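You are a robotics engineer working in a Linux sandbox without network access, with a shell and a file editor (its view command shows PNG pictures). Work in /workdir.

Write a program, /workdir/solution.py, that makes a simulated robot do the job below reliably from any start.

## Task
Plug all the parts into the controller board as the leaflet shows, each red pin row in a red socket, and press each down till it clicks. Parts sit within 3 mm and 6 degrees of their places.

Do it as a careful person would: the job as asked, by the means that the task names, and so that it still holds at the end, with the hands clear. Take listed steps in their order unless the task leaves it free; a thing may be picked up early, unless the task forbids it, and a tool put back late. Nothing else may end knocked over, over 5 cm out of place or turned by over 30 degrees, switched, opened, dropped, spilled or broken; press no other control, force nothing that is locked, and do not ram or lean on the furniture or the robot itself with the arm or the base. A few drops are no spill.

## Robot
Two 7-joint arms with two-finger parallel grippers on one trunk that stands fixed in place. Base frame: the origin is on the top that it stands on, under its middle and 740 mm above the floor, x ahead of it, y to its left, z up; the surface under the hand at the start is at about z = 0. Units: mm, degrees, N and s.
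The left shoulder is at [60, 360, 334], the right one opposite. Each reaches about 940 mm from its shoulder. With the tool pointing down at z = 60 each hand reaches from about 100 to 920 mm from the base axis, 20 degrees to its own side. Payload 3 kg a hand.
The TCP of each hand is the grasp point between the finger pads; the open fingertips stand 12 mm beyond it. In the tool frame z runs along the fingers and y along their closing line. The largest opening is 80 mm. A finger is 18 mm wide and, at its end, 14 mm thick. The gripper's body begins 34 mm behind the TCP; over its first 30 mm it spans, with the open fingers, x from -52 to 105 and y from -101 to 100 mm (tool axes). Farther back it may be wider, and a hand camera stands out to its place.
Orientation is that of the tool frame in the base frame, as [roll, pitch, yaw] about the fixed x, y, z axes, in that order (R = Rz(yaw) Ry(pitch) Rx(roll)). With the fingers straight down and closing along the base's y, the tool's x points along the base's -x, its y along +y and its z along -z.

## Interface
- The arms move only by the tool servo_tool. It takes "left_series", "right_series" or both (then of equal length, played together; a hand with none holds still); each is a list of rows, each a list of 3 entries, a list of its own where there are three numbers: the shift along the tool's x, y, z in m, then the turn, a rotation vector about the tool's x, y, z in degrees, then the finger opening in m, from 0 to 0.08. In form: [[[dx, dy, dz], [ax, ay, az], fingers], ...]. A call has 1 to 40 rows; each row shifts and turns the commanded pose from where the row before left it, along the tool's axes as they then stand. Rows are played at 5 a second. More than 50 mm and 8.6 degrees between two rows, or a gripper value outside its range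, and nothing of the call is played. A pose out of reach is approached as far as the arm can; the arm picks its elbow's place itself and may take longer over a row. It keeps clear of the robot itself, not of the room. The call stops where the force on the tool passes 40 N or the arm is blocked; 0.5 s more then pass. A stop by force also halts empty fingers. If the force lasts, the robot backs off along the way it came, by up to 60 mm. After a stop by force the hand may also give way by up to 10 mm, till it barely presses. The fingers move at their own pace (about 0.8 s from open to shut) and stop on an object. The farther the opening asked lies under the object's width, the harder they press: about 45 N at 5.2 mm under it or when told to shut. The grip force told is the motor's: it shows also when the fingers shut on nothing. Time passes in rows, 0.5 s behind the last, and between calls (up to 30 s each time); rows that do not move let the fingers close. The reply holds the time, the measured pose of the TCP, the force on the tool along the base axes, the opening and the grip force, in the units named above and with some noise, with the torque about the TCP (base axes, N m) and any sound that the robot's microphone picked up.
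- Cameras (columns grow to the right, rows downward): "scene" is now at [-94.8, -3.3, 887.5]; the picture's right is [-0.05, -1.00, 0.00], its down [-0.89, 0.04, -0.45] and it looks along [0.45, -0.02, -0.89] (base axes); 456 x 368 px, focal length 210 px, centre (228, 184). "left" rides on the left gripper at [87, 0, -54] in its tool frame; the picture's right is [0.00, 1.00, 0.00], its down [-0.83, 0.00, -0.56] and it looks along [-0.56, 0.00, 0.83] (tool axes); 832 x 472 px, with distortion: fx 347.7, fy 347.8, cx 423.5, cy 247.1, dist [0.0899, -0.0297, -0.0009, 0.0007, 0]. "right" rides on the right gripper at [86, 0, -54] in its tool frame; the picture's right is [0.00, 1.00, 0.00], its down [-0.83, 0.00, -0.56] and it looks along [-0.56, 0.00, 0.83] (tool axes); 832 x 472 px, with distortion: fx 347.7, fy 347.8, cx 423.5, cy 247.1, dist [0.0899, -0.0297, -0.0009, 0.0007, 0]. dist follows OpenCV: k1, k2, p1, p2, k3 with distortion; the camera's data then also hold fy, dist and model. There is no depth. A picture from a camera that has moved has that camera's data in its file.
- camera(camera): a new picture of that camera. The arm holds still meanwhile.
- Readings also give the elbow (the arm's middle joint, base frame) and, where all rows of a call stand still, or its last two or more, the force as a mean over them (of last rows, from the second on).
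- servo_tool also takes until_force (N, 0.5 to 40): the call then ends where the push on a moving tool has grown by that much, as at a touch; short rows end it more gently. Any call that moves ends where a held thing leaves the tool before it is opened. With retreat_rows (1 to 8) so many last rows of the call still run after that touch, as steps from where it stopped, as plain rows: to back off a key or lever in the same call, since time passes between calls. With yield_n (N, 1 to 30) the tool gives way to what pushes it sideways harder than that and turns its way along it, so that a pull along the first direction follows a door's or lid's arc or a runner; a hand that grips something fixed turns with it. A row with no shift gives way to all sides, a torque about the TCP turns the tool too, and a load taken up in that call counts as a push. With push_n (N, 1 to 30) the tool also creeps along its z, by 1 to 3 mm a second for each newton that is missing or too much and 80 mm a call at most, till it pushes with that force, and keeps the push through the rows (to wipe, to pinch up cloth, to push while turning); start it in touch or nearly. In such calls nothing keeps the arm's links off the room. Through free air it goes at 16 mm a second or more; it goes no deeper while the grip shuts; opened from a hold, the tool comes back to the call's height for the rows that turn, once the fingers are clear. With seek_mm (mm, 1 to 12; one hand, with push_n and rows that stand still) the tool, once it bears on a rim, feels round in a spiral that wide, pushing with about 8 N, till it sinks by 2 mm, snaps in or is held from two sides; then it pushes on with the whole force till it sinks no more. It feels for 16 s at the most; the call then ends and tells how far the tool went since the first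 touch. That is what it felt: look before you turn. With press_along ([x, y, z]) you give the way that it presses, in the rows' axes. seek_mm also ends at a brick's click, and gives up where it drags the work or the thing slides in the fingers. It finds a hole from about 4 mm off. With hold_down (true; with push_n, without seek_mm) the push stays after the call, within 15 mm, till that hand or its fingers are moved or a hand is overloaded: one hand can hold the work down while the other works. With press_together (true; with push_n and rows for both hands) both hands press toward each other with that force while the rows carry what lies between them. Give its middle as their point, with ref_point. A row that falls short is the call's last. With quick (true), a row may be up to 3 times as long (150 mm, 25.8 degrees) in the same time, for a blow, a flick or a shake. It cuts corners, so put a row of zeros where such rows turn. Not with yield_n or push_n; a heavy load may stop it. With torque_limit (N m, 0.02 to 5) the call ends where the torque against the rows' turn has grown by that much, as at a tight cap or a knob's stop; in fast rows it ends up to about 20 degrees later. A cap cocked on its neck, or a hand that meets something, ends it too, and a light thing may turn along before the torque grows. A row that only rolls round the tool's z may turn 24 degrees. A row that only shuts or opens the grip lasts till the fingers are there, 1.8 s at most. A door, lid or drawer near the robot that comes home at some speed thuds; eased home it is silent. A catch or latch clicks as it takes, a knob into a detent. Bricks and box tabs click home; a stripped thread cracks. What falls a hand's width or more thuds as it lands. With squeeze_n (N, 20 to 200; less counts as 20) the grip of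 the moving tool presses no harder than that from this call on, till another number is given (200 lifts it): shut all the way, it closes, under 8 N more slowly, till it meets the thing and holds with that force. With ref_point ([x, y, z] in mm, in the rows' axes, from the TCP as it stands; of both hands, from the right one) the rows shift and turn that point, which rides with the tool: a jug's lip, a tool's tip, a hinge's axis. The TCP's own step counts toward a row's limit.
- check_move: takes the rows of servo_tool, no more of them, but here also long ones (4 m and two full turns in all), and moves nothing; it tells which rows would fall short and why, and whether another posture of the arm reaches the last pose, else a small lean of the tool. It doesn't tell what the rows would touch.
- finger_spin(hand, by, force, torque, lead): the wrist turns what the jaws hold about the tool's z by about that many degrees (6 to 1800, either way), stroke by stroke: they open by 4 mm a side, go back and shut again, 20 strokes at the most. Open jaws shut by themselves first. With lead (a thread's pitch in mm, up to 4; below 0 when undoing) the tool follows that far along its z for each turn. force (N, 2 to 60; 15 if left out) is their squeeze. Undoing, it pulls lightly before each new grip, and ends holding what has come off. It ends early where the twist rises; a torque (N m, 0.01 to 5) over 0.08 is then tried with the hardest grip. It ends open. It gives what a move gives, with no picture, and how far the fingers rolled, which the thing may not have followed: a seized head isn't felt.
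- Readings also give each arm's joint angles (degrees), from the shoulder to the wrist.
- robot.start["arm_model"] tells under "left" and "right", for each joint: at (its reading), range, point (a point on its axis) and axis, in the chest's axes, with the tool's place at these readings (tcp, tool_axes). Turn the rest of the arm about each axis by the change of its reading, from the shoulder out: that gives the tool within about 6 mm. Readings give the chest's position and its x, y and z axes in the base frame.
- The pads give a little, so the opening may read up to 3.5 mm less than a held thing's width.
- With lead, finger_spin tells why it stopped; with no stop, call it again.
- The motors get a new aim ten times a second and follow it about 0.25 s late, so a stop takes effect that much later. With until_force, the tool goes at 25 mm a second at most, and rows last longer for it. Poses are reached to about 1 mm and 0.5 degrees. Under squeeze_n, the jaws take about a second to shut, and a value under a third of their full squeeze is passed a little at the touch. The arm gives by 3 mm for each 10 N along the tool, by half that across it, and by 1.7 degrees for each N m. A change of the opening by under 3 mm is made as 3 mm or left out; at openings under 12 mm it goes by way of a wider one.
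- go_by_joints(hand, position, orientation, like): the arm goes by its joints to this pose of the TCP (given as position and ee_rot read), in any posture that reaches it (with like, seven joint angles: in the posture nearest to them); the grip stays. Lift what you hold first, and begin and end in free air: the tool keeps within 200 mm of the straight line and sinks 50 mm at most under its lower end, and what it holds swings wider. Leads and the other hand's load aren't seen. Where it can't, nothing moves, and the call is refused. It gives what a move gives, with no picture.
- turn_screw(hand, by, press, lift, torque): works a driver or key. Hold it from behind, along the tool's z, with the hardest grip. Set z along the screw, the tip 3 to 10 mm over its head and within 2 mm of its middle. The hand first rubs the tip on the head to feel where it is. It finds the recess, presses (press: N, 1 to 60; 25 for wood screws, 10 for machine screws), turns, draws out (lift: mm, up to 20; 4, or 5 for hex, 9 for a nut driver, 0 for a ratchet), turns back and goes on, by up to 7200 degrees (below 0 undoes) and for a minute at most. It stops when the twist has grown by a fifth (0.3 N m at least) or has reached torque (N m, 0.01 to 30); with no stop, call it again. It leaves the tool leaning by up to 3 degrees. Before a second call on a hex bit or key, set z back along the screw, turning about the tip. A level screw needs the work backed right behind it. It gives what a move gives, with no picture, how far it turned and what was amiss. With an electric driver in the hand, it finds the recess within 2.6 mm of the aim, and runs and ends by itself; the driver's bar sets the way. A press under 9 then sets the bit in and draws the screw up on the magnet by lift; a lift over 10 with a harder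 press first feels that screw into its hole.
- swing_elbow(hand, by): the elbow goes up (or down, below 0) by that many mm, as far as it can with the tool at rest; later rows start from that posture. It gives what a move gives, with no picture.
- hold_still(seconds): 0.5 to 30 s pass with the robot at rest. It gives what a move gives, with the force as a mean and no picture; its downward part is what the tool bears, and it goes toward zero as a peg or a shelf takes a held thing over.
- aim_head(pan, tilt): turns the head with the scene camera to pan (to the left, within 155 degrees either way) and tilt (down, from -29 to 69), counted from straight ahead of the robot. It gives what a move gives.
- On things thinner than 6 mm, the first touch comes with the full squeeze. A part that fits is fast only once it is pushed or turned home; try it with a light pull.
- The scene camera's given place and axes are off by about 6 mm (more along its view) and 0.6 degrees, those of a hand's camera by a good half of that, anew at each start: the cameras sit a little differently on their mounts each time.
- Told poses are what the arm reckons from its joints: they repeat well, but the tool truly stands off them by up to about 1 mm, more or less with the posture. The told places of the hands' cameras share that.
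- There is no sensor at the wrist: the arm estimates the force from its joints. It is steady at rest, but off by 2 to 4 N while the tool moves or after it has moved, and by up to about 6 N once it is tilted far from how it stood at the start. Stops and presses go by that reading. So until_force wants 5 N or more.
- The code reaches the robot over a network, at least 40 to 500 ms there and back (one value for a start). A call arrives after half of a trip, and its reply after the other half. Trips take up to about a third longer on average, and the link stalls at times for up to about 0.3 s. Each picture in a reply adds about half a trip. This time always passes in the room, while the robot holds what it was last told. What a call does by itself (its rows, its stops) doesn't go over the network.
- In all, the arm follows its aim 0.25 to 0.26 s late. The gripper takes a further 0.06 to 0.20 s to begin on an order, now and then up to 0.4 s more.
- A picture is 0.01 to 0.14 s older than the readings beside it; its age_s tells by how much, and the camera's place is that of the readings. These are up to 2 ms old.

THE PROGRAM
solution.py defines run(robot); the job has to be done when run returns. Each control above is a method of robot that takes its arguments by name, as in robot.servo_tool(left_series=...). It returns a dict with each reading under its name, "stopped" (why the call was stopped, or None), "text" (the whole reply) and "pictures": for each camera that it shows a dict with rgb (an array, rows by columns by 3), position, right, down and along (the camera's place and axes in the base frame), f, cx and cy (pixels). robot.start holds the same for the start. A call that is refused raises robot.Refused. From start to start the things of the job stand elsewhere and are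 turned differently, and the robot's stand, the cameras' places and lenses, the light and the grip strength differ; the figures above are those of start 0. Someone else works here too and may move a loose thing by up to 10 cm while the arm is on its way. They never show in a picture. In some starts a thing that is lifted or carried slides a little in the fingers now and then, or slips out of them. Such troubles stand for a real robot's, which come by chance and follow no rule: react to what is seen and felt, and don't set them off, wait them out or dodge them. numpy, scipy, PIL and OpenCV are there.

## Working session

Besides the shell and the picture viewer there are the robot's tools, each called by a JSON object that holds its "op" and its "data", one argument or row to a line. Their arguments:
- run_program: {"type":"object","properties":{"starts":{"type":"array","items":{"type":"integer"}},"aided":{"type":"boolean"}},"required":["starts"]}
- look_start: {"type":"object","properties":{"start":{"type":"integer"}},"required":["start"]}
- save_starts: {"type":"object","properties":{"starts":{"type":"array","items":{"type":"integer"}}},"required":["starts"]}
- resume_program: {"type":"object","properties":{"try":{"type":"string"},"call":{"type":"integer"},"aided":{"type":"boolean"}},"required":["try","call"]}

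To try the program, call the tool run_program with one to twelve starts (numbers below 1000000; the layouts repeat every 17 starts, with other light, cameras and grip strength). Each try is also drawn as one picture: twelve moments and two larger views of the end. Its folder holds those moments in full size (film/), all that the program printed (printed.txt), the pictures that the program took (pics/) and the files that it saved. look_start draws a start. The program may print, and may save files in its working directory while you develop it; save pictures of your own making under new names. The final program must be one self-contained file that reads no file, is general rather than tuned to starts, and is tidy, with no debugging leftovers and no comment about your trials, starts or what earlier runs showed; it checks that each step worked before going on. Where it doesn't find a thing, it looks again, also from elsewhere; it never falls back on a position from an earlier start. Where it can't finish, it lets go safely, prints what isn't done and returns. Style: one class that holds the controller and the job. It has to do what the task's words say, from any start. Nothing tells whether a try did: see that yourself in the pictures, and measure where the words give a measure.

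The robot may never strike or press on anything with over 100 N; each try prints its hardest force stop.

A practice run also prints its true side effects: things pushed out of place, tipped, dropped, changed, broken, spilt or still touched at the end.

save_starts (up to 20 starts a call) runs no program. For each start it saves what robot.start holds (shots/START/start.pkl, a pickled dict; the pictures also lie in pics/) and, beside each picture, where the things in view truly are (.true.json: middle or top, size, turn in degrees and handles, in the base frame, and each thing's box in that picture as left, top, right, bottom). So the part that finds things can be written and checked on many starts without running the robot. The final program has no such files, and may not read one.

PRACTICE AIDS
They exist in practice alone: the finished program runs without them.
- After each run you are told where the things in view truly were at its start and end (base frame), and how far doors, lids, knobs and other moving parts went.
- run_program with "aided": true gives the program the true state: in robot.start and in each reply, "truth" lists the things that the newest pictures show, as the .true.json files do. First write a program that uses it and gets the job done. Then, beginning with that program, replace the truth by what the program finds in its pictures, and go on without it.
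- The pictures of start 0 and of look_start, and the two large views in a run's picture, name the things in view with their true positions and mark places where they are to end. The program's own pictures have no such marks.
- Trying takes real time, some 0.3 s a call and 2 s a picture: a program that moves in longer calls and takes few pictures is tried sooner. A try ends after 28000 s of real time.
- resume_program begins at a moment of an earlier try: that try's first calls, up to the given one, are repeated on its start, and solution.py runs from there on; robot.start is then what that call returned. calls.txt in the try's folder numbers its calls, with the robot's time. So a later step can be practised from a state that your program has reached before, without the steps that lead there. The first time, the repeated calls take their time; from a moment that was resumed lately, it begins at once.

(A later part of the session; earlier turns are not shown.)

```bash
cd /workdir && cat src/e_grips.py src/f_motion.py
```

```text
# ---------------------------------------------------------------------------------------------
# Choosing grips. Seven numbers make a grip: which pair of the part's faces, the angle of approach,
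# the fingertips' place on the face, the air on each side of it, and two angles of skew.
# ---------------------------------------------------------------------------------------------
HOPELESS = 11.0
GRIP_STEPS = np.array([0, 12, 2.5, 2.5, 1.5, 6, 6])


def faces(kind):
    """The pairs of opposite faces that the fingers can close on, from either side."""
    if kind.faces is None:
        spots, found = np.arange(80)[:, None] * [0.7548777, 0.5698403] % 1 * 2 - 1, []
        core = box(kind.shape.middle * UP, [*2 * kind.hull[:, 4, :2].min(0), kind.shape.size[2]])
        for axis, solid in enumerate([kind.hull[:kind.solid]] * 2 + [np.array([core] * kind.solid)]):
            half, across = solid[:, 4, axis], np.delete(np.eye(3), axis, 0)
            points = (solid[:, 3:4] + spots @ across * solid[:, 4:]).reshape(-1, 3)
            for k in np.nonzero((half < 35) & [(np.abs(half[:k] - half[k]) > 0.6).all() for k in range(len(half))])[0]:
                areas = 4 * solid[:, 4].prod(1) / half * (np.abs(half - half[k]) < 0.6)
                wider = np.array([placed(shift(z=1000 * (h < half[k] + 0.6)), b[None])[0] for h, b in zip(half, solid)])
                for y in (np.eye(3)[axis], -np.eye(3)[axis]):
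                    frame = pose(np.stack([np.cross(y, -across[1]), y, -across[1]], -1), solid[k, 3])
                    found.append((frame, 2 * half[k], np.abs(across @ solid[k, 4]), points,
                                  np.repeat(areas / len(spots), len(spots)), wider, axis == 2 and kind.pins > 0))
        kind.faces = [np.array(column) for column in zip(*found)]
    return kind.faces


def crowding(gaps):
    """What it costs to leave only such gaps (mm)."""
    return 2 * np.logaddexp(0, (1.5 - gaps) / 0.35) + 0.8 * np.exp(-np.maximum(gaps, 0) / 3)


def swept(width, opening):
    """The room that a hand takes as it comes in open and then shuts."""
    coming = hand_boxes(opening)
    return np.concatenate([coming[..., :6, :, :], placed(shift(z=-17), coming[..., :2, :, :]),
                           hand_boxes(width)[..., :4, :, :], swollen(coming[..., 6:, :, :], 1)], -3)


def grips_of(kind, numbers):
    """Grips (n, 7) as poses of the tool in the part's frame, with a cost for how poorly they hold."""
    frame, width, _, points, areas, wider, on_pins = (column[numbers[:, 0].astype(int)] for column in faces(kind))
    _, lean, across, along, air, skew_x, skew_z = numbers.T
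    reach = shift(across, 0, along) @ pose(turn("y", lean)) @ shift(z=-TIP)
    skew = shift(z=TIP) @ pose(turn("x", skew_x) @ turn("z", skew_z)) @ shift(z=-TIP)
    grips = Record(tool=frame @ reach, coming=frame @ reach @ skew,
                   width=width, opening=np.clip(width + 2 * air, 15, 80),
                   rough=2.5 * on_pins + (np.hypot(skew_x, skew_z) / 14) ** 2)
    x, _, z = np.moveaxis(carry(inverse(grips.tool), points), -1, 0)
    slant = (width / 2 * np.sin(np.radians(np.abs(skew_x))))[:, None]
    touch = areas * np.clip((np.minimum(9 - np.abs(x), 8.75 - slant - np.abs(z - 3.25)) - 0.6) / 1.6, 0, 1) + 1e-5
    mean = lambda values: (values * touch).sum(1) / touch.sum(1)
    grips.touch = np.einsum("np,npk->nk", touch, points) / touch.sum(1, keepdims=True)
    grips.wobble = 1 / (mean(x * x + z * z) - mean(x) ** 2 - mean(z) ** 2 + 0.3)
    grips.boxes = swept(width, grips.opening)
    grips.cost = (8 / touch.sum(1) + 1.5 * grips.wobble + grips.rough / 3 + (air / 16) ** 2
                  + crowding(box_gaps(placed(grips.tool, grips.boxes[:, 8:10]), wider, 6).min(1))
                  + crowding(box_gaps(placed(grips.coming, np.delete(grips.boxes, np.s_[8:12], 1)),
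                                      kind.hull, 6).min(1) - 1))
    return grips


def some_of(grips, index):
    return Record(**{name: np.asarray(values)[index] for name, values in vars(grips).items()})


def bundled(grips):
    return Record(**{name: np.array([vars(grip)[name] for grip in grips]) for name in vars(grips[0])})


def hindrance(tools, grips, cost, obstacles):
    """A cost plus that of the obstacles round the tools. Callers raise these a little, as floors may be close."""
    hopeful = cost + grips.cost < 3 * HOPELESS
    boxes = placed(tools[hopeful], grips.boxes[hopeful])
    cost[hopeful] += crowding(box_gaps(boxes, obstacles, 7).min(-1))
    return cost


def firm(grips):
    """The cost of grips for anything more than putting a part somewhere else."""
    return grips.rough + grips.rough ** 3


def picking(T, obstacles):
    """The cost of grips for lifting a part that lies at T."""
    def cost(grips):
        tools = shift(z=2) @ T @ grips.coming
        return hindrance(tools, grips, (angle(tools[:, :3, 2], -UP) / 36) ** 4, obstacles)
    return cost


def seating(seats, obstacles):
    """The cost of grips for pressing a part into the best of its seats."""
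    def cost(grips):
        tilt, lever = angle(grips.tool[:, :3, 2], -UP), np.linalg.norm(grips.touch[:, :2], axis=1)
        strain = (tilt / 22) ** 2 + (tilt / 28) ** 4 + (lever / 6) ** 2 + 4 * grips.wobble + firm(grips)
        return np.min([hindrance(seat @ grips.tool, grips, strain.copy(), obstacles)
                       for seat in shift(z=1.4) @ seats], 0)
    return cost


def passing(first, second):
    """The cost of having both grips on a part at once."""
    return crowding(box_gaps(placed(first.tool, first.boxes), placed(second.tool, second.boxes), 8).min(-1) - 0.8)


def own_cost(kind, numbers, costs):
    grips = grips_of(kind, numbers)
    return grips, grips.cost + sum(cost(grips) for cost in costs)


def fair_grips(kind, costs, random):
    """A few hundred grips of all sorts that the list of costs allows."""
    face = random.integers(len(faces(kind)[0]), size=4000)
    place = random.uniform(-1, 1, (len(face), 2)) * np.minimum(faces(kind)[2][face] + 4, (14, 99))
    skews = random.uniform(-1, 1, (len(face), 2)) * (15, 45) * (random.random((len(face), 1)) < 0.4)
    air = random.uniform(3, 6, len(face)) + np.abs(skews[:, 1]) / 10
    numbers = np.column_stack([face, random.uniform(-180, 180, len(face)), place, air, skews])
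    for more in (1500, 1500, 0):
        cost = own_cost(kind, numbers, costs)[1]
        numbers = numbers[np.argsort(cost)[:max((cost < cost.min() + 4).sum(), 60)]]
        steps = random.normal(size=(more, 7)) * GRIP_STEPS * 1.3 * (random.random((more, 7)) < 0.4)
        numbers = np.vstack([random.permutation(numbers)[:500], random.choice(numbers, more) + steps])
    return numbers if cost.min() < 1.5 * HOPELESS else None


def plan_grips(kind, demands, random, held=None):
    """Chains of grips, each passed on to the next and each judged by its list of costs; the best come first."""
    def chain_cost(chains):
        grips, costs = zip(*(own_cost(kind, chains[:, k], costs) for k, costs in enumerate(demands)))
        links = [held] * (held is not None) + list(grips)
        return sum(costs) + sum(passing(a, b) for a, b in zip(links, links[1:]))

    columns = [fair_grips(kind, costs, random) for costs in demands]
    if any(column is None for column in columns):
        return []
    chains = np.stack([random.choice(column, 1500 * len(demands)) for column in columns], 1)
    chains = chains[np.argsort(chain_cost(chains))]
    styles = np.unique(np.round(chains[..., :2] / [1, 90]).reshape(len(chains), -1), axis=0, return_index=True)[1]
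    chains, rounds = chains[np.sort(styles)[:30]], 8 + 6 * len(demands)
    for k in range(rounds):
        steps = random.normal(size=(len(chains), 20) + chains.shape[1:]) * GRIP_STEPS * 0.13 ** (k / rounds)
        trials = chains[:, None] + steps * (random.random(steps.shape) < 0.5 / len(demands) ** 0.7)
        trials[:, 0], trials[:, 1::2, :, 5:] = chains, chains[:, None, :, 5:] * 0.7
        costs = chain_cost(trials.reshape((-1,) + chains.shape[1:])).reshape(trials.shape[:2])
        order = np.argsort(costs.min(1))[:max(28 - 2 * k, 12)]
        chains, costs = trials[order, costs.argmin(1)[order]], costs.min(1)[order]
    return [Record(cost=cost, grips=[some_of(grips_of(kind, chain), k) for k in range(len(chain))])
            for chain, cost in zip(chains, costs) if cost < HOPELESS]
HANDS = ("left", "right")
OTHER = {"left": "right", "right": "left"}
SIDE = {"left": 1, "right": -1}


class Assembler:
    """Drives the two arms and plugs the kit's parts into the controller board."""

    def __init__(self, robot):
        self.robot = robot
        self.reading = robot.start
        self.arms = {hand: read_arm(robot.start, hand) for hand in HANDS}
        self.aim = {hand: self.tool(hand) for hand in HANDS}
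        self.asked = {hand: robot.start[hand + "_width"] for hand in HANDS}
        self.held = dict.fromkeys(HANDS)
        self.lens = {hand: read_lens(robot.start["pictures"][hand]) for hand in HANDS}
        self.mount = {hand: inverse(self.tool(hand)) @ told_pose(robot.start["pictures"][hand]) for hand in HANDS}
        self.board = self.mat = self.leaflet = None
        self.clutter = np.zeros((0, 5, 3))
        self.parts, self.empty = [], []
        self.clicks = 0
        self.random = np.random.default_rng(0)

    # ----- readings and plain moves -----

    def tool(self, hand):
        rot = Rotation.from_euler("xyz", self.reading[hand + "_ee_rot"], degrees=True).as_matrix()
        return pose(rot, self.reading[hand + "_position"])

    def joints(self, hand):
        return np.array(self.reading[hand + "_joint angles"], float)

    def width(self, hand):
        return self.reading[hand + "_width"]

    def glide(self, hand, *stations, pace=25.0, rest=0, **options):
        """Lead the tool in straight lines through the poses; tells whether it got there unstopped."""
        rows, here, fingers = [], self.aim[hand], float(np.clip(self.asked[hand], 0, 80)) / 1000
        for there in stations:
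            way, spin = there[:3, 3] - here[:3, 3], untwist(inverse(here) @ there)[3:]
            count = int(max(np.linalg.norm(way) / pace, np.degrees(np.linalg.norm(spin)) / 7)) + 1
            for _ in range(count):
                step = here[:3, :3].T @ way / count
                rows.append([(step / 1000).tolist(), np.degrees(spin / count).tolist(), fingers])
                here = here @ twist(np.r_[step, spin / count])
        rows += [[[0, 0, 0], [0, 0, 0], fingers]] * rest
        for first in range(0, len(rows), 40):
            self.reading = self.robot.servo_tool(**{hand + "_series": rows[first:first + 40]}, **options)
            self.clicks += bool(re.search(r"heard:.*(snap|click)", self.reading["text"]))
            if self.reading["stopped"]:
                self.aim[hand] = self.tool(hand)
                return False
        arrived = apart(self.tool(hand), here)[0] < 5 and "push_n" not in options
        self.aim[hand] = here if arrived else self.tool(hand)
        return arrived

    def steer(self, hand, goal, **options):
        """Glide so that the reading, not just the command, ends at the goal."""
        return self.glide(hand, self.aim[hand] @ inverse(self.tool(hand)) @ goal, **options)

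    def settle(self, hand, goal, within=0.3):
        for _ in range(3):
            off, turned = apart(self.tool(hand), goal)
            if off < within and turned < 2 * within:
                return
            self.steer(hand, goal, pace=10, rest=1)

    def fingers(self, hand, opening, **options):
        self.asked[hand] = opening
        self.glide(hand, rest=1, **options)

    def swing(self, hand, q):
        """One move by the joints to a posture."""
        goal = arm_shape(self.arms[hand], q[None])[0][0]
        try:
            self.reading = self.robot.go_by_joints(
                hand=hand, position=goal[:3, 3].tolist(), like=q.tolist(),
                orientation=Rotation.from_matrix(goal[:3, :3]).as_euler("xyz", degrees=True).tolist())
        except self.robot.Refused:
            return False
        arrived = not self.reading["stopped"] and apart(self.tool(hand), goal)[0] < 5
        self.aim[hand] = goal if arrived else self.tool(hand)
        return arrived

    # ----- room to move -----

    def load(self, hand, opening=None):
        """The boxes that ride with a tool, in its frame."""
        boxes = hand_boxes(self.width(hand) if opening is None else opening)
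        part = self.held[hand]
        return boxes if part is None else np.vstack([boxes, placed(part.grip, part.kind.hull)])

    def room(self, hand, q, load, scenery, other=None):
        """The least gap (mm) that each of the postures q (n, 7) leaves; other: that arm's posture."""
        tools, balls = arm_shape(self.arms[hand], q)
        boxes = placed(tools, load)
        own = [0, 1, 2, 3, 6, 7]
        gaps = [box_gaps(boxes, np.vstack([scenery, self.stand()])),
                (point_gaps(balls[:, 2:], scenery).min(-1) - ARM_RADII[2:]) / 2,
                point_gaps(balls[:, 8:], self.stand()).min(-1) - ARM_RADII[8:],
                point_gaps(balls[:, own], boxes).min(-1) - ARM_RADII[own]]
        if other is not None:
            other_tool, other_balls = arm_shape(self.arms[OTHER[hand]], np.atleast_2d(other))
            other_boxes = placed(other_tool, self.load(OTHER[hand]))
            spans = np.linalg.norm(balls[:, :, None] - other_balls[:, None], axis=-1)
            gaps += [box_gaps(boxes, other_boxes), (spans - ARM_RADII).min(-1) - ARM_RADII,
                     point_gaps(balls, other_boxes).min(-1) - ARM_RADII,
                     point_gaps(other_balls, boxes).min(-1) - ARM_RADII]
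        return np.min([g.min(-1) for g in gaps], 0)

    def stand(self):
        """The arms' feet and the head's mast."""
        boxes = [box((12, 0, 60), (120, 120, 120)), box((-10, 0, 450), (60, 60, 900), turn("y", -6))]
        for arm in self.arms.values():
            x, y, z = arm.shoulder
            boxes += [box((x - 42, y, 25), (230, 190, 50)), box((x, y, z / 2), (130, 130, z)),
                      box((x, y, z - 60), (125, 125, 120), turn("z", 45))]
        return np.array(boxes)

    def postures(self, hand, tools, load, scenery, gap=8.0, other=None, near=None):
        """The best posture for each tool pose, and its cost (infinite where there is none)."""
        arm = self.arms[hand]
        q, index = solve_arm(arm, tools)
        near = self.joints(hand) if near is None else near
        cost = awkwardness(arm, q) + np.abs(q - near).max(-1) / 45
        best, least = np.zeros((len(tools), 7)), np.full(len(tools), np.inf)
        for _ in range(4):
            order = np.lexsort((cost, index))
            tried = order[np.unique(index[order], return_index=True)[1]]
            tried = tried[np.isfinite(cost[tried])]
            if not len(tried):
                break
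            free = self.room(hand, q[tried], load, scenery, other) >= gap
            best[index[tried[free]]], least[index[tried[free]]] = q[tried[free]], cost[tried[free]]
            last = np.zeros((len(tools), 7))
            last[index[tried]] = q[tried]
            cost[np.isfinite(least[index]) | (np.abs(q - last[index]).max(-1) < 15)] = np.inf
        return best, least

    def route(self, hand, goal, other, start=None):
        """Postures to pass on the way to the goal, so that each swing between them is clear."""
        arm, load, scenery = self.arms[hand], self.load(hand), self.scenery()
        start = self.joints(hand) if start is None else start

        def clear(a, b):
            share = np.linspace(0, 1, int(np.abs(b - a).max() / 2) + 4)[:, None]
            q = a + share * (b - a)
            at = arm_shape(arm, q)[0][:, :3, 3]
            if (np.linalg.norm(at - at[0] - share * (at[-1] - at[0]), axis=1).max() > 170
                    or at[:, 2].min() < min(at[0, 2], at[-1, 2]) - 40):
                return False
            gaps = self.room(hand, q, load, scenery, other)
            ends = np.linalg.norm(at - at[[0, -1], None], axis=-1) * 0.15 + gaps[[0, -1], None] - 2
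            return (gaps >= np.minimum(ends.min(0), 14)).all()

        if clear(start, goal):
            return [goal]
        nodes = [start, goal]
        for end in (start, goal):
            T = arm_shape(arm, end[None])[0][0]
            for away in (shift(z=60) @ T, shift(z=150) @ T, shift(-40, 0, 260) @ T, T @ shift(z=-70),
                         shift(0, 120 * SIDE[hand], 80) @ T):
                path = follow(arm, end, away)
                nodes += [] if path is None else [path[-1]]
            nodes.append(np.r_[self.rest_posture(hand)[:6], end[6]])
        nodes.append((start + goal) / 2)
        blocked, passed = set(), set()
        for attempt in range(3):
            q = np.array(nodes)
            free = self.room(hand, q, load, scenery, other) > 5
            free[:2] = True
            times = np.abs(q[:, None] - q).max(-1) / 45 + 1.2
            while True:
                graph = times * (free[:, None] & free)
                for a, b in blocked:
                    graph[a, b] = graph[b, a] = 0
                before = dijkstra(graph, indices=0, return_predecessors=True)[1]
                if before[1] < 0 or len(blocked) > 120 * (attempt + 1):
                    break
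                chain = [1]
                while chain[0]:
                    chain.insert(0, before[chain[0]])
                for leg in zip(chain, chain[1:]):
                    if leg not in passed:
                        (passed if clear(*q[list(leg)]) else blocked).add(leg)
                        if leg in blocked:
                            break
                else:
                    return list(q[chain[1:]])
            share = self.random.random((25, 1))
            extra = start + share * (goal - start) + self.random.normal(0, 25, (25, 7)) - [0, 20, 0, 0, 0, 0, 0]
            nodes += list(np.clip(extra, arm.range[:, 0] + 12, arm.range[:, 1] - 12))
        return None

    def rest_posture(self, hand):
        """Drawn back over the arm's own side, with the wrist's roll left as it is."""
        return np.array([-12, -42, 0, 150, 0, 72, self.joints(hand)[6].clip(-170, 90)])

    def travel(self, hand, goal, other_stays=False):
        """Take the arm to a posture, after sending the other arm out of the way if need be."""
        other = OTHER[hand]
        if np.abs(goal - self.joints(hand)).max() < 0.3:
            return True
        for attempt in range(int(other_stays), 3):
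            fits = self.room(hand, goal[None], self.load(hand), self.scenery(), self.joints(other))[0] > 5
            way = self.route(hand, goal, self.joints(other)) if fits or attempt else None
            if way is not None and all(self.swing(hand, q) for q in way):
                return True
            if attempt == 0:
                self.travel(other, self.rest_posture(other), other_stays=True)
            elif attempt == 1 and self.tool(hand)[2, 3] < 200:
                self.glide(hand, shift(z=70) @ self.aim[hand], pace=5, until_force=12)
        return False

    def stances(self, hand, starts, ends, load):
        """Postures at the tool poses `starts` from which it can go straight on to `ends`, and their costs."""
        arm, scenery = self.arms[hand], self.scenery()
        q, cost = self.postures(hand, starts, load, scenery, gap=4)
        for k in np.nonzero(np.isfinite(cost))[0]:
            path = follow(arm, q[k], ends[k])
            free = path is not None and self.room(hand, path[-1:], PALM[-1:], scenery)[0] > 3
            cost[k] = cost[k] + awkwardness(arm, path[-1]) if free else np.inf
        return q, cost
```

```bash
cd /workdir && cat src/g_look.py src/h_stock.py
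```

```text
    # ----- looking -----

    def ground(self):
        """The boxes that a loose part can lie on."""
        return np.vstack([placed(self.mat, np.vstack([TABLE.boxes, TRAY.boxes])), placed(self.board, BOARD_HULL)])

    def lying(self, without=None):
        """The parts that are in no hand."""
        return [part for part in self.parts if part.pose is not None and part is not without]

    def loose(self):
        return [part for part in self.lying() if part.step is None]

    def seats(self, step):
        """The poses in which a step's part sits in the board."""
        kind, x, y = step
        return self.board @ shift(x, y, SEAT) @ kind.twins[:1 if kind is KNOB else 2]

    def move_board(self, T):
        """Take a new pose for the board and for the parts in it."""
        for part in self.parts:
            if part.step:
                part.pose = T @ inverse(self.board) @ part.pose
        self.board = T

    def scenery(self, without=None):
        """The boxes that the arms have to keep off."""
        if self.mat is None:
            return UNKNOWN_ROOM
        return np.vstack([self.ground(), placed(self.mat, FENCES), placed(self.leaflet, LEAFLET.boxes), self.clutter,
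                          *[placed(part.pose, part.kind.hull) for part in self.lying(without)]])

    def around(self, without=None, board=True):
        """What is known to be in the pictures, as one shape."""
        things = [(self.mat, TABLE), (self.mat, TRAY),
                  (np.eye(4), shaped(np.vstack([placed(self.leaflet, swollen(LEAFLET.boxes, 3)), self.clutter])))]
        things += [(part.pose, shaped(swollen(part.kind.hull, 1))) for part in self.lying(without)]
        things += [(self.tool(hand) @ part.grip, shaped(swollen(part.kind.hull, 1)))
                   for hand, part in self.held.items() if part not in (None, without)]
        return joined(*things, *[(self.board, BOARD)] * board)

    def look(self, hand):
        """A picture from a hand's camera, with the parts of the robot that may hide things in it."""
        self.glide(hand, rest=1)
        picture, other, tool = self.robot.camera(camera=hand)["pictures"][hand], OTHER[hand], self.tool(hand)
        balls = arm_shape(self.arms[other], self.joints(other)[None])[1][0]
        robot = np.vstack([placed(tool, swollen(hand_boxes(self.width(hand) + 2.5)[:6], 1)),
                           placed(self.tool(other), swollen(hand_boxes(self.width(other) + 2.5), 1.5)),
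                           [box(ball, [1.8 * radius] * 3) for ball, radius in zip(balls, ARM_RADII)],
                           swollen(self.stand(), 6)])
        return Record(lens=self.lens[hand], image=picture["rgb"].astype(np.float32) / 255, hand=hand,
                      pose=tool @ self.mount[hand], robot=shaped(robot))

    def look_at(self, hand, target, distance, heading, pitch, leeway=20):
        """Take the camera to where it looks at a point along about this heading and downward pitch."""
        ways = grid(np.arange(-leeway, leeway + 1, 20), (0, 10, 20), (-30, 0, 30), (0, 25, 60))
        rot = (turn("z", heading + ways[:, 0]) @ turn("y", np.minimum(pitch + ways[:, 1], 90) - 90)
               @ LOOKING_DOWN @ turn("z", ways[:, 2]))
        cameras = pose(rot, target - rot[..., 2] * (distance + ways[:, 3:]))
        q, cost = self.postures(hand, cameras @ inverse(self.mount[hand]), self.load(hand), self.scenery(), gap=12)
        cost += np.abs(ways) @ [0.6 / leeway ** 0.7, 0.12, 0.05, 0.1]
        for k in np.argsort(cost)[:2]:
            if cost[k] < 25 and self.travel(hand, q[k]):
                return self.look(hand)
        return None

    # ----- getting to know the work place -----

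    def find_kit(self, views):
        """Find the mat with the board on it, and the leaflet behind it, in pictures from high up."""
        shape = joined((np.eye(4), TRAY), (np.eye(4), shaped(BOARD.boxes[:2], BOARD.colour[:2])))
        patches = [whole_picture(view, TABLE) for view in views]
        places = grid(range(180, 600, 30), range(-360, 361, 30), range(-170, 0, 10))
        T = pose(turn("z", places[:, 2]), places * [1, 1, 0])
        T = climb(shape, patches, T[np.argsort(-rate(shape, patches, T, 12))[:6]], (15, 15, 0), (0, 0, 4),
                  (8, 8, 4, 4, 2, 2, 2))[0]
        if judge(shape, patches, T).mean < 0.8:
            return False
        self.mat = T
        self.move_board(T)
        self.find_leaflet(views)
        return True

    def find_leaflet(self, views):
        """Find the line behind the mat where the bare table ends and the leaflet begins."""
        places = grid(range(-150, 151, 20), range(134, 330, 8), range(-16, 17, 4))
        T = self.mat @ pose(turn("z", places[:, 2]), places * [1, 1, 0])
        patches = [whole_picture(view, joined((self.mat, TABLE), (self.mat, TRAY))) for view in views]
        T = T[np.argsort(-rate(LEAFLET_FOOT, patches, T, 4))[:6]]
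        self.leaflet = climb(LEAFLET_FOOT, patches, T, (8, 5, 0), (0, 0, 2), (3, 3, 1.5, 1.5, 1, 1))[0]

    def sight_board(self, view, turns=(0,)):
        """The pose of the bare board as one picture shows it, or None."""
        patches = cuts([view], corners(placed(self.board, BOARD.boxes)), 20, self.around(board=False))
        found = []
        for T in self.board @ pose(turn("z", np.array(turns))):
            T = climb(BOARD, patches, np.array([T] * 3), (5, 5, 3), (0.2, 0.2, 1), (3, 3, 1.5, 1.5, 0.7, 0.7))[0]
            found.append(judge(BOARD, patches, align(BOARD, patches, T, 50, 50, smears=(2, 2, 1, 1, 0.5, 0.5, 0, 0))))
        found = max(found, key=lambda one: one.score)
        return found.pose if found.mean > 1.2 and found.seen > 0.5 else None

    def sight_pads(self, views, mount, opening):
        """Where the camera sees the point between its hand's open pads, given about how it is mounted."""
        shape, hidden = finger_pads(opening), placed(shift(y=opening / 2), PAD_COVERS)
        hidden = shaped(np.vstack([hidden, placed(HALF_TURNS[1], hidden)]))
        patches = [cut(Record(lens=view.lens, image=view.image, pose=mount, robot=hidden), corners(shape.boxes), 6,
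                       NOTHING) for view in views]
        return (inverse(mount) @ align(shape, patches, np.eye(4), 20, 1e-3, smears=(3, 2, 2, 1, 1, 0.5, 0, 0)))[:3, 3]

    def calibrate(self, hand):
        """Learn how a camera truly sits on its hand, from the board and the hand's own pads."""
        views, cameras, boards = [], [], []
        for heading, pitch in ((0, 75), (-90, 55), (-170, 75), (-45, 65), (45, 70)):
            view = self.look_at(hand, carry(self.board, PCB * UP), 230, heading * SIDE[hand], pitch)
            board = view and self.sight_board(view, (0,) if boards else (0, 180))
            if board is not None:
                self.move_board(upright(board))
                views.append(view)
                cameras.append(view.pose)
                boards.append(inverse(view.pose) @ board @ shift(z=PCB))
            if len(views) == 3:
                break
        else:
            return []
        board_at = lambda x: self.board @ twist([*x[6:9], 0, 0, x[9]])

        def misfit(x, pads):
            error = twist(x[:6])
            off = untwist(inverse(board_at(x) @ shift(z=PCB)) @ np.array(cameras) @ error @ np.array(boards))
            return np.r_[(off / np.repeat([0.5, 0.002], 3)).ravel(), x[:6] / np.repeat([3, 0.006], 3),
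                         board_at(x)[2, 3] / 2, carry(self.mount[hand] @ error, pads).ravel() / 0.3]

        x = least_squares(misfit, np.zeros(10), loss="soft_l1", x_scale="jac", args=(np.zeros((0, 3)),)).x
        pads = self.sight_pads(views, self.mount[hand] @ twist(x[:6]), self.width(hand))
        x = least_squares(misfit, x, loss="soft_l1", x_scale="jac", args=(pads,)).x
        self.move_board(board_at(x))
        for camera in (self.mount[hand], *[view.pose for view in views]):
            camera[:] = camera @ twist(x[:6])
        return views

    def survey(self, hand, places):
        """Pictures straight down on places given in the mat's frame."""
        views = [self.look_at(hand, carry(self.mat, (x, y, MAT)), 280, heading, 85, 40) for x, y, heading in places]
        return [view for view in views if view]

    def get_bearings(self, jitter=0):
        """Find the kit, calibrate the cameras on it, and take pictures of all that lies round it."""
        for hand in HANDS:
            self.asked[hand] = 80
            self.glide(hand, shift(z=max(350 - self.tool(hand)[2, 3], 1)) @ self.tool(hand))
        overviews = []
        for x, y in ((330, 190), (430, 260), (260, 130)):
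            overviews += [self.look_at(hand, np.array([x, y * SIDE[hand], 0]), 480, 0, 85) for hand in HANDS]
            if self.find_kit([view for view in overviews if view]):
                break
        else:
            return []
        near, wide, boards = [], [], []
        for hand in HANDS:
            self.travel(OTHER[hand], self.rest_posture(OTHER[hand]))
            views, side = self.calibrate(hand), SIDE[hand]
            if not views:
                return []
            boards.append(self.board)
            near += views
            wide += self.survey(hand, [(-250 * side, -90, -60 * side), (-230 * side, 90, 0)]
                                + self.random.normal(0, jitter, (2, 3)))
        self.move_board(boards[0] @ twist(untwist(inverse(boards[0]) @ boards[1]) / 2))
        self.mat = self.board @ pose(turn("z", 180 * (self.board[1, 0] * self.mat[1, 0] < 0)))
        patches = [whole_picture(view, shaped(placed(self.board, BOARD.boxes[:2]))) for view in wide]
        self.mat = align(TRAY, patches, self.mat, (20, 20, 0.01), (0.01, 0.01, 10), smears=(2, 1, 1, 0))
        self.find_leaflet(wide)
        return near + wide
    # ----- finding the parts -----

    def missing(self):
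        """The kinds of which fewer parts are known than the leaflet asks for, once for each lacking part."""
        return [kind for kind in KINDS for _ in range(sum(step[0] is kind for step in STEPS)
                                                      - sum(part.kind is kind for part in self.parts))]

    def top_view(self, views):
        """Points a little over the ground, 2 mm apart, and how much each colour stands out there."""
        xs, ys = np.arange(-540, 541, 2), np.arange(-320, 321, 2)
        points = carry(self.mat, grid(xs, ys, [0]))
        on_mat = (np.abs(grid(xs, ys)) < TRAY.size[:2] / 2).all(1)
        points[on_mat, 2] = floor_heights(points[on_mat, :2], self.ground()[:8])
        points[:, 2] += 7
        total, weights, around = np.zeros((len(COLOUR), len(points)), np.float32), 1e-6, self.around()
        for view in views:
            patch = whole_picture(view, around)
            v, u, seen = sighted(patch, points)
            weight = seen * (200 / np.linalg.norm(points - view.pose[:3, 3], axis=1)).astype(np.float32) ** 2
            total += np.maximum(evidence(patch, range(len(COLOUR)))[:, v, u], 0) * weight
            weights = weights + weight
        total *= point_gaps(points, np.vstack([self.stand(), self.clutter])).min(1) > 14
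        colours = (total / weights).reshape(-1, len(xs), len(ys))
        thick = cv2.morphologyEx(colours.max(0), cv2.MORPH_OPEN, np.ones((3, 3), np.uint8))
        return points.reshape(len(xs), len(ys), 3), np.minimum(colours, thick)

    def note_clutter(self, points, colours):
        """Whatever stands out and is broader than any part is something to keep off."""
        foreign = (blur(colours[COLOUR["foreign"]], 1) > 1.8).astype(np.uint8)
        disc = cv2.getStructuringElement(cv2.MORPH_ELLIPSE, (27, 27))
        broad = cv2.morphologyEx(foreign, cv2.MORPH_OPEN, disc)
        for _ in range(15):
            broad = cv2.dilate(broad, None) & foreign
        cells = points[5::10, 5::10][blur(broad.astype(np.float32), 3)[5::10, 5::10] > 0.3]
        self.clutter = np.array([box((x, y, 20), (26, 26, 40), self.mat[:3, :3]) for x, y, _ in cells]).reshape(-1, 5, 3)

    def patches_at(self, views, spot, kind, without=None, count=3):
        """The clearest few pictures of the place where a part may be."""
        room, around, found = corners(box(spot, [0.8 * np.linalg.norm(kind.shape.size)] * 3)), self.around(without), []
        for view in sorted(views, key=lambda view: np.linalg.norm(view.pose[:3, 3] - spot)):
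            patch = cut(view, room, 3, around) if len(found) < count else None
            if patch and sighted(patch, spot + 4 * UP + grid((-6, 0, 6), (-6, 0, 6), [0]))[2].mean() > 0.6:
                found.append(patch)
        return found

    def take_stock(self, views, first=False):
        """Add the missing parts that the pictures show, the surest first."""
        tried = {}
        for least, spill in ((22, 0.35), (14, 0.7), (9, 1.5)):
            if not self.missing():
                break
            points, colours = self.top_view(views)
            if first and not tried:
                self.note_clutter(points, colours)
                points, colours = self.top_view(views)
            offers = []
            for kind in [kind for kind in KINDS if kind in self.missing()]:
                heat = blur(colours[kind.shape.palette].max(0) + colours[kind.shape.colour[0]], kind.shape.size.max() / 10)
                for spot in [spot for other, spot in self.empty if other is kind]:
                    heat[np.linalg.norm(points[..., :2] - spot[:2], axis=-1) < 10] = 0
                for _ in range(self.missing().count(kind) + 2):
                    peak = np.unravel_index(heat.argmax(), heat.shape)
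                    if heat[peak] < 0.4:
                        break
                    heat[np.linalg.norm(points - points[peak], axis=-1) < 0.8 * kind.shape.size.max()] = 0
                    if (kind.name, peak) not in tried:
                        patches = self.patches_at(views, points[peak], kind)
                        tried[kind.name, peak] = patches and search(kind, patches, points[peak], self.ground())
                    offers += [(kind, tried[kind.name, peak])] if tried[kind.name, peak] else []
            for kind, found in sorted(offers, key=lambda offer: -offer[1].edges - offer[1].score / 60):
                others = np.vstack([NOTHING.boxes, *[placed(part.pose, part.kind.hull) for part in self.lying()]])
                if (kind in self.missing() and found.edges > least and found.spill < min(spill, found.mean + 0.4)
                        and box_gaps(placed(found.pose, kind.hull), others).min() > -2):
                    self.parts.append(Record(kind=kind, pose=alike(kind, found.pose, self.board), lead=0.0,
                                             grip=None, hold=None, step=None, clicked=False, tries=0))

    def forget(self, part, spot):
        """Give up where a part was thought to be, and look for it round that spot."""
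        self.parts.remove(part)
        hand, (x, y, _) = HANDS[int(spot[1] < 0)], carry(inverse(self.mat), spot)
        self.take_stock(self.survey(hand, [(x + 45 * way, y.clip(-110, 90), 40 * (way - SIDE[hand])) for way in (-1, 1)]))

    def close_views(self, spot):
        """Two pictures of a spot from different sides."""
        views, near = [], HANDS[int(spot[1] < 0)]
        for hand, heading in ((near, -65), (near, 15), (near, -140), (OTHER[near], -65), (OTHER[near], 15)):
            heading = heading * SIDE[hand] + self.random.normal(0, 8)
            view = self.look_at(hand, spot, 170, heading, 62, 40) if len(views) < 2 else None
            views += [view] if view else []
        return views

    def inspect(self, part):
        """Measure a loose part from close by; tells whether it is where it was thought to be."""
        kind, spot = part.kind, middle_of(part.kind, part.pose)
        patches = self.patches_at(self.close_views(spot), spot, kind, part)
        found = patches and search(kind, patches, spot, self.ground(), [part.pose])
        if not (found and convincing(found)):
            self.empty += [(kind, spot)] * (part.tries == 0)
            self.forget(part, spot)
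            return False
        part.pose, part.lead = grounded(kind, alike(kind, found.pose, part.pose), self.ground()), found.lead
        return True

    def locate(self, kind):
        """A loose part of a kind, measured just now."""
        self.empty = []
        for _ in range(4):
            parts = sorted([part for part in self.loose() if part.kind is kind], key=lambda part: part.tries)
            if not parts:
                self.take_stock(self.get_bearings(jitter=25))
            elif self.inspect(parts[0]):
                return parts[0]
        raise Setback("it is nowhere to be seen")

    def measure(self, part, views, T, doubt, slip=None):
        """Fit a part that should be at T. It may also have slipped, if that explains the pictures better."""
        kind = part.kind
        patches = cuts(views, corners(placed(T, kind.hull)), 14, self.around(part))
        need(patches, "it is out of sight")
        found = refine(kind, patches, T, doubt, part.lead)
        if slip:
            starts = climb(kind.shape, patches, np.array([T] * 4), *slip[:2], (1, 0.7, 0.5, 0.3), *slip[2:])
            slipped = max((refine(kind, patches, start, slip, part.lead, T)
                           for start in distinct(kind, np.array([T, *starts]), 1.5, 5, 3)), key=lambda one: one.edges)
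            found = slipped if slipped.edges > 1.04 * found.edges + 0.2 else found
        found.pose, found.patches = alike(kind, found.pose, T), patches
        return found
```

```bash
cd /workdir && cat src/i_handle.py src/j_job.py src/z_run.py
```

```text
    # ----- picking up, passing on and putting down -----

    def obstacles(self, spot, without):
        boxes = self.scenery(without)
        return boxes[point_gaps(spot[None], boxes)[0] < 150]

    def seat_cost(self, part, seats):
        return seating(seats, self.obstacles(seats[0, :3, 3], part))

    def seat_stances(self, hand, step, grips, part):
        """For grips that carry their parts to a step's seats: the postures over those, and the costs."""
        seats = self.seats(step)
        tools = (seats[:, None] @ grips.tool).reshape(-1, 4, 4)
        q, cost = self.stances(hand, shift(z=45) @ tools, tools, hand_boxes(grips.opening.max()))
        strain = np.array([self.seat_cost(part, seat[None])(grips) for seat in seats])
        return q.reshape(len(seats), -1, 7), 0.25 * cost.reshape(len(seats), -1) + strain - strain.min(0), strain

    def choose_grip(self, part, step):
        """The hand, the grip and the posture to begin with, by the easiest way from here into the socket."""
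        pick, offers = picking(part.pose, self.obstacles(part.pose[:3, 3], part)), []
        plans = [([[pick]], 12)]
        if step:
            put = self.seat_cost(part, self.seats(step))
            plans = [([[pick, put]], 0), ([[pick, firm], [put]], 1.5), ([[pick, firm], [firm], [put]], 4), *plans]
        for demands, trouble in plans:
            if offers and min(offer[0] for offer in offers) < trouble + 4.5:
                break
            chains = plan_grips(part.kind, demands, self.random)
            for hand in HANDS if chains else ():
                first, last = (bundled([chain.grips[k] for chain in chains]) for k in (0, -1))
                tools = part.pose @ first.coming
                q, cost = self.stances(hand, tools @ shift(z=-50), tools, hand_boxes(first.opening.max()))
                cost = 0.25 * cost + [trouble + chain.cost for chain in chains]
                if demands != [[pick]]:
                    cost += self.seat_stances(hand if len(demands) % 2 else OTHER[hand], step, last, part)[1].min(0)
                cost += self.random.exponential(0.7 * part.tries, len(cost))
                if np.isfinite(cost.min()):
                    offers.append((cost.min(), hand, some_of(first, cost.argmin()), q[cost.argmin()]))
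        return min(offers, key=lambda offer: offer[0])[1:] if offers else None

    def reach(self, hand, goal, floor=None):
        """Feel the open fingers' way to a pose. If a floor lies just under it, find that by touch first."""
        near = goal @ shift(z=-4)
        self.glide(hand, goal @ shift(z=(inverse(goal) @ self.tool(hand))[2, 3]))
        if self.glide(hand, near, pace=5, until_force=9):
            self.settle(hand, near)
            if self.steer(hand, goal if floor is None else shift(z=-floor - 1.5) @ goal, pace=1.5, until_force=6):
                self.settle(hand, goal, 0.5)
            elif floor is not None and self.tool(hand)[2, 3] < goal[2, 3] + 2.5:
                goal = shift(z=self.tool(hand)[2, 3] + max(floor, 0.3) - goal[2, 3]) @ goal
                self.steer(hand, goal)
        return goal if apart(self.tool(hand), goal)[0] < 2.5 else None

    def back_off(self, hand, mm=45):
        return self.glide(hand, self.tool(hand) @ shift(z=-mm), pace=5, until_force=15)

    def grasp(self, hand, part, grip, goal):
        """Shut the fingers that have come to the goal; if they hold no such part, draw back and give up."""
        if goal is not None:
            self.fingers(hand, 0)
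        if goal is None or self.width(hand) < 2 or (abs(self.width(hand) + 1 - grip.width) > 3 and grip.rough < 1.5):
            self.fingers(hand, grip.opening)
            self.back_off(hand)
            raise Setback("the fingers do not get hold of it")
        short = (inverse(self.tool(hand)) @ goal)[:3, 3] * [1, 0, 1]
        part.grip, part.hold, part.pose = shift(*short) @ inverse(grip.tool), grip, None
        self.held[hand] = part

    def pull_free(self, hand, height=10):
        """Lift gently; a part that sticks is rocked until it comes."""
        start = self.tool(hand)
        for rock in np.tile([[1.5, 0], [0, 1.5]], (5, 1)):
            if self.glide(hand, shift(z=height) @ start, pace=1.5, until_force=10) or self.width(hand) < 2:
                return
            pulled = shift(z=self.tool(hand)[2, 3] + 3.5 - start[2, 3]) @ start
            self.glide(hand, pulled @ shift(*rock), pulled @ shift(*-rock), pulled, pace=1.5, rest=1)
            if self.tool(hand)[2, 3] > start[2, 3] + height - 2:
                return
            self.glide(hand, self.tool(hand))
        self.let_go(hand)
        raise Setback("it sticks fast")

    def pick_up(self, part, step):
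        """Take a loose part; returns the hand that has it, or None if the fingers have no room round it."""
        choice = self.choose_grip(part, step)
        part.tries += 1
        if choice is None:
            return None
        hand, grip, q = choice
        self.fingers(hand, grip.opening)
        need(self.travel(hand, q), "the arm finds no way to it")
        found = self.measure(part, [self.look(hand)], part.pose, ((1.5, 1.5, 0.6), 1.5))
        off, turned = apart(found.pose, part.pose)
        need(convincing(found, 6) and off < 5 and turned < 10, "it has been moved")
        part.pose, part.lead = found.pose, found.lead
        goal = part.pose @ grip.coming
        tips = corners(placed(goal, hand_boxes(grip.opening)[:2])).reshape(-1, 3)
        floor = (tips[:, 2] - floor_heights(tips[:, :2], self.ground())).min()
        self.grasp(hand, part, grip, self.reach(hand, goal, floor if abs(floor) < 2 else None))
        self.pull_free(hand)
        self.glide(hand, shift(z=50) @ self.aim[hand], pace=15)
        need(self.width(hand) > 2, "it slips out of the fingers")
        return hand

    def examine(self, hand, views, fresh=False):
        """Measure how a part sits in the fingers; between the pads it can only slide and swivel."""
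        need(self.width(hand) > 2, "it slips out of the fingers")
        part, tool = self.held[hand], self.tool(hand)
        doubt = ((1.2, 0.4, 1), (1.5, 4, 2)) if fresh else ((0.7, 0.4, 0.5), (1, 1.2, 1))
        found = self.measure(part, views, tool @ part.grip, (*doubt, tool[:3, :3]), ((3, 0.5, 3), (2, 12, 3), tool[:3, :3]))
        if not convincing(found, 3):
            middles = [middle_of(part.kind, tool @ part.grip), carry(tool, 10 * UP)]
            found = max(search_free(part.kind, found.patches, middles), key=lambda one: one.edges)
            need(convincing(found, 6), "it cannot be made out in the fingers")
        part.grip, part.lead = inverse(tool) @ found.pose, found.lead
        part.hold.tool = inverse(part.grip)

    def meeting(self, giver, grip):
        """Postures in which one hand holds its part out and the other stands before it, or None."""
        taker, scenery = OTHER[giver], self.scenery()
        tools = {giver: self.held[giver].hold.tool, taker: grip.tool}
        askew = sum(angle(TURNS @ tools[hand][:3, 2], np.array([0.15, -SIDE[hand], -0.9])) ** 2 for hand in HANDS)
        foam = min(carry(self.mat, grid((-220, 220), [0], [0]))[:, 1], key=abs)
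        places = grid((330, 410), (0, foam), (140, 220, 300))
        P = pose(TURNS[np.argsort(askew)[:30], None], places).reshape(-1, 4, 4)
        give, cost = self.postures(giver, P @ tools[giver], self.load(giver), scenery, gap=15)
        take, more = self.postures(taker, P @ grip.tool @ shift(z=-50), hand_boxes(grip.opening), scenery, gap=15)
        cost += more + P[:, 2, 3] / 60 + 1.5 * (P[:, 1, 3] == 0)
        for k in np.argsort(cost)[:min(15, np.isfinite(cost).sum())]:
            coming = follow(self.arms[taker], take[k], P[k] @ grip.tool)
            leaving = follow(self.arms[giver], give[k], P[k] @ tools[giver] @ shift(z=-50))
            if (coming is not None and leaving is not None
                    and self.room(taker, take[k:k + 1], hand_boxes(grip.opening), scenery, give[k])[0] > 8
                    and self.room(taker, coming[-1:], PALM[-1:], scenery, give[k])[0] > 5
                    and self.room(giver, leaving[-1:], PALM, scenery)[0] > 8):
                return cost[k], give[k], take[k]
        return None

    def choose_meeting(self, giver, step):
        """The other hand's grip and both postures for passing a part on, on the easiest way to its socket."""
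        part, offers = self.held[giver], []
        put = self.seat_cost(part, self.seats(step))
        for demands, hand, trouble in (([[put]], OTHER[giver], 0), ([[firm], [put]], giver, 2.5)):
            if offers and min(offer[0] for offer in offers) < trouble + 5:
                break
            chains = plan_grips(part.kind, demands, self.random, part.hold)
            if chains:
                cost = self.seat_stances(hand, step, bundled([chain.grips[-1] for chain in chains]), part)[1].min(0)
                cost += [trouble + chain.cost for chain in chains]
                for k in np.argsort(cost)[:min(4, np.isfinite(cost).sum())]:
                    meeting = self.meeting(giver, chains[k].grips[0])
                    offers += [(cost[k] + 0.15 * meeting[0], chains[k].grips[0], *meeting[1:])] if meeting else []
        need(offers, "the other hand cannot take it over")
        return min(offers, key=lambda offer: offer[0])[1:]

    def hand_over(self, giver, step):
        """Pass a part to the other hand for a better grip; returns the hand that has it in the end."""
        part, taker = self.held[giver], OTHER[giver]
        grip, give, take = self.choose_meeting(giver, step)
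        self.fingers(taker, grip.opening)
        need(self.travel(giver, give) and self.travel(taker, take, other_stays=True), "the hands do not meet")
        view, planned, lead = self.look(taker), part.hold.tool, part.lead
        self.examine(giver, [self.look(giver), view])
        if apart(planned, part.hold.tool)[1] > 20 or passing(part.hold, grip) > 5:
            return giver
        found = self.measure(part, [view], self.tool(giver) @ part.grip, (0.8, 0.3))
        opening = part.hold.opening
        self.grasp(taker, part, grip, self.reach(taker, found.pose @ grip.tool))
        self.held[giver] = None
        self.fingers(giver, opening)
        self.back_off(giver, 50)
        self.examine(taker, [self.look(taker), self.look(giver)], fresh=True)
        return taker

    def let_go(self, hand):
        part, self.held[hand] = self.held[hand], None
        part.pose = self.tool(hand) @ part.grip
        self.fingers(hand, max(part.hold.opening, self.width(hand) + 5))
        self.back_off(hand)

    def put_down(self, hand):
        """Lay a hand's part on a free, level spot."""
        spots = carry(self.mat, grid(range(-400, 401, 22), range(-70, 51, 30), [0]))
        floors = floor_heights(spots[:, None, :2] + grid((-38, 0, 38), (-38, 0, 38)), self.ground())
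        spots[:, 2] = floors[:, 0]
        others = np.vstack([self.stand(), self.scenery()[len(self.ground()):]])
        cost = (np.linalg.norm(spots - self.tool(hand)[:3, 3], axis=1) / 60 + np.abs(spots[:, 1]) / 150
                + np.maximum(65 - point_gaps(spots, others).min(1), 0) / 4
                + 99 * ((np.ptp(floors, axis=1) > 1) | (spots[:, 2] > FOAM + 1)))
        best, rot = np.argsort(cost)[:10], turn("z", np.arange(0, 360, 45)) @ DOWN
        depth = corners(self.load(hand))[..., 2].max()
        tools = pose(rot, spots[best, None] + depth * UP).reshape(-1, 4, 4)
        q, effort = self.stances(hand, shift(z=50) @ tools, tools, self.load(hand))
        k = (effort + 2 * np.repeat(cost[best], len(rot))).argmin()
        if np.isfinite(effort[k]) and self.travel(hand, q[k]):
            self.glide(hand, shift(z=6) @ tools[k], pace=5, until_force=9)
        self.glide(hand, shift(z=-self.tool(hand)[2, 3]) @ self.aim[hand], pace=2, until_force=6)
        self.let_go(hand)

    def empty_hands(self):
        """Put down what is held, and look for what has been lost."""
        for hand, part in self.held.items():
            if part and self.width(hand) > 2:
                self.put_down(hand)
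            elif part:
                self.held[hand] = None
                self.fingers(hand, 40)
                self.forget(part, self.tool(hand)[:3, 3])
    # ----- plugging in -----

    def sight_socket(self, view, step):
        """Correct the board's pose by what a picture shows round a step's socket."""
        seat = self.seats(step)[0]
        patches = cuts([view], corners(box(seat[:3, 3] - 6 * UP, (110, 100, 12), seat[:3, :3])), 0,
                       self.around(board=False))
        need(patches, "its socket is out of sight")
        starts = [self.board, climb(BOARD, patches, np.array([self.board] * 3), (2, 2, 0), (0, 0, 0.5), (1, 0.7, 0.5))[0]]
        boards = [align(BOARD, patches, T, (2, 2, 0.8), (0.3, 0.3, 1), smears=(2, 1, 0.5, 0, 0), expected=self.board)
                  for T in starts[:1 + (apart(*starts)[0] > 1.2)]]
        board = max(boards, key=lambda T: edge_match(BOARD, patches, T)[0])
        need(judge(BOARD, patches, board).mean > 0.8, "the board is not where it was")
        self.move_board(board)

    def line_up(self, hand, step, twin):
        """Look at a held part and its socket; returns the pose of the tool that would seat it."""
        view = self.look(hand)
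        self.examine(hand, [view])
        self.sight_socket(view, step)
        return self.seats(step)[twin] @ self.held[hand].hold.tool

    def press(self, hand, force, **options):
        """Push straight down; tells whether something clicked."""
        clicks = self.clicks
        self.glide(hand, rest=8, push_n=force, press_along=(-self.tool(hand)[2, :3]).tolist(), **options)
        return self.clicks > clicks

    def plug_in(self, hand, step):
        """Press a held part into its socket and let go; tells whether the grip allowed that."""
        part = self.held[hand]
        q, cost, strain = self.seat_stances(hand, step, some_of(part.hold, None), part)
        twin, entry = cost.argmin(), part.kind.pins or SHAFT - SEAT
        if strain[twin, 0] > 7.5 or np.isinf(cost[twin, 0]):
            return False
        need(self.travel(hand, q[twin, 0]), "the arm finds no way to its socket")
        clicks, goal = self.clicks, self.line_up(hand, step, twin)
        for attempt in range(3):
            for height in (entry + 4, entry + 2):
                strain = self.seat_cost(part, self.seats(step)[twin, None])(some_of(part.hold, None))[0]
                if strain > 11 or apart(self.tool(hand), goal)[1] > 25:
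                    self.glide(hand, shift(z=30) @ self.aim[hand])
                    return False
                if not self.steer(hand, shift(z=height) @ goal, pace=5, until_force=9):
                    self.glide(hand, shift(z=30) @ self.aim[hand])
                    raise Setback("something is in the way over its socket")
                self.settle(hand, shift(z=height) @ goal)
                goal = self.line_up(hand, step, twin) if height > entry + 3 else goal
            self.steer(hand, shift(z=-1) @ goal, pace=1.5, until_force=6)
            on_top = self.tool(hand)[2, 3] > goal[2, 3] + entry - 2
            if self.clicks == clicks:
                self.press(hand, 20, **dict(seek_mm=1.5 + 0.5 * attempt) if on_top else {})
            if self.clicks == clicks and self.tool(hand)[2, 3] < goal[2, 3] + entry - 2:
                self.press(hand, 30)
            if self.clicks == clicks:
                goal = self.line_up(hand, step, twin)
            off = (inverse(self.seats(step)[twin]) @ self.tool(hand) @ part.grip)[:3, 3]
            if self.clicks > clicks or (np.hypot(*off[:2]) < 1.6 and off[2] < entry - 2.5):
                self.let_go(hand)
                part.step, part.clicked = step, self.clicks > clicks
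                part.pose = self.seats(step)[twin]
                self.secure(part, [self.look(hand)])
                return True
            self.pull_free(hand, max(entry + 4 - off[2], 4))
            goal = self.line_up(hand, step, twin)
        self.glide(hand, shift(z=40) @ self.aim[hand])
        raise Setback("its pins do not find the holes")

    def sits(self, part, views):
        """Whether the pictures show a part in its socket, the right way round and all the way down."""
        seat = alike(part.kind, self.seats(part.step)[0], part.pose)
        part.lead = min(part.lead, 30)
        found = self.measure(part, views, seat, ((0.7, 0.7, 1.5), 1.5), (3, 8))
        off, turned = (inverse(seat) @ found.pose)[:3, 3], apart(seat, found.pose)[1]
        if not convincing(found, 6) or np.hypot(*off[:2]) > 2.2 or off[2] > 4.5 or turned > 14:
            return None
        return off[2] < 1.3 and turned < 4

    def press_home(self, part):
        """Press on a part's top with shut fingers."""
        top = part.pose @ shift(z=corners(part.kind.hull)[..., 2].max())
        tools = top @ pose(turn("z", np.arange(0, 360, 30)) @ DOWN, TIP * UP)
        tight = crowding(box_gaps(placed(tools, hand_boxes(0)), self.obstacles(top[:3, 3], part)).min(1) - 3)
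        tight += np.abs(tools[:, :3, 1] @ top[:3, int(part.kind.shape.size[0] > part.kind.shape.size[1])])
        offers = []
        for hand in HANDS:
            q, cost = self.stances(hand, shift(z=40) @ tools, tools, hand_boxes(0))
            k = (0.2 * cost + tight).argmin()
            offers.append((0.2 * cost[k] + tight[k], hand, q[k], tools[k]))
        cost, hand, q, tool = min(offers, key=lambda offer: offer[0])
        self.fingers(hand, 0)
        need(np.isfinite(cost) and self.travel(hand, q), "the arm finds no way to press it")
        if self.glide(hand, shift(z=8) @ tool, pace=5, until_force=9):
            clicks = self.clicks
            self.glide(hand, shift(z=-3) @ tool, pace=1.5, until_force=6)
            part.clicked |= self.clicks > clicks or self.press(hand, 20) or self.press(hand, 30)
        self.glide(hand, shift(z=40) @ tool)
        self.fingers(hand, 40)

    def secure(self, part, views):
        """Make sure that a part has clicked and sits right; otherwise it counts as loose again."""
        for attempt in range(3):
            sits = self.sits(part, views)
            if sits and part.clicked:
                return
            if attempt == 2 or (sits is None and attempt):
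                break
            if sits is not None:
                self.press_home(part)
            views = self.close_views(part.pose[:3, 3])
        part.step = None
        raise Setback("it does not click home")

    # ----- the job -----

    def make_room(self, part):
        """Move the nearest loose part away from one that the fingers cannot get at."""
        others = [other for other in self.loose() if other is not part and apart(other.pose, part.pose)[0] < 90]
        for other in sorted(others, key=lambda other: apart(other.pose, part.pose)[0]):
            hand = self.inspect(other) and self.pick_up(other, None)
            if hand:
                return self.put_down(hand)

    def fit(self, step):
        """One attempt at a step of the leaflet."""
        part = self.locate(step[0])
        hand = self.pick_up(part, step)
        if hand is None:
            self.make_room(part)
        need(hand, "the fingers have no room round it")
        need(part.hold.rough < 1.5, "it has to be laid down where the fingers have more room")
        self.examine(hand, [self.look(hand)], fresh=True)
        for _ in range(5):
            if self.plug_in(hand, step):
                return
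            hand = self.hand_over(hand, step)
        raise Setback("no grip on it suits its socket")

    def review(self):
        """Look the full board over once more, from two sides."""
        views = [view for x in (-55, 55) for view in self.close_views(carry(self.board, (x, 0, SEAT)))]
        for part in [part for part in self.parts if part.step]:
            spot = part.pose[:3, 3]
            self.secure(part, sorted(views, key=lambda view: angle(view.pose[:3, 2], spot - view.pose[:3, 3]))[:3])

    def open_steps(self):
        return [step for step in STEPS if all(part.step != step for part in self.parts)]

    def assemble(self):
        """Work through the leaflet, trying each step again after a setback."""
        for jitter in (0, 25, 25):
            views = self.get_bearings(jitter)
            if views:
                break
        else:
            return "the board is nowhere to be seen"
        self.take_stock(views, first=True)
        setbacks = dict.fromkeys([*STEPS, None], 0)
        while True:
            step = next(iter(self.open_steps()), None)
            try:
                if step is None:
                    return self.review()
                self.fit(step)
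            except Setback as setback:
                self.empty_hands()
                setbacks[step] += 1
                if setbacks[step] == 8:
                    return str(setback)
                if setbacks[step] % 4 == 0:
                    self.parts = [part for part in self.parts if part.step]
                    self.take_stock(self.get_bearings(jitter=25))

    def finish(self, trouble):
        """Draw the arms back and tell what is not done."""
        for hand in HANDS * 2:
            self.travel(hand, self.rest_posture(hand), other_stays=True)
        for hand in HANDS:
            self.fingers(hand, 80)
        if trouble:
            print("Not plugged in:", ", ".join(step[0].name for step in self.open_steps()), "-", trouble)
        else:
            print("All parts are plugged in.")
def run(robot):
    assembler = Assembler(robot)
    assembler.finish(assembler.assemble())
```

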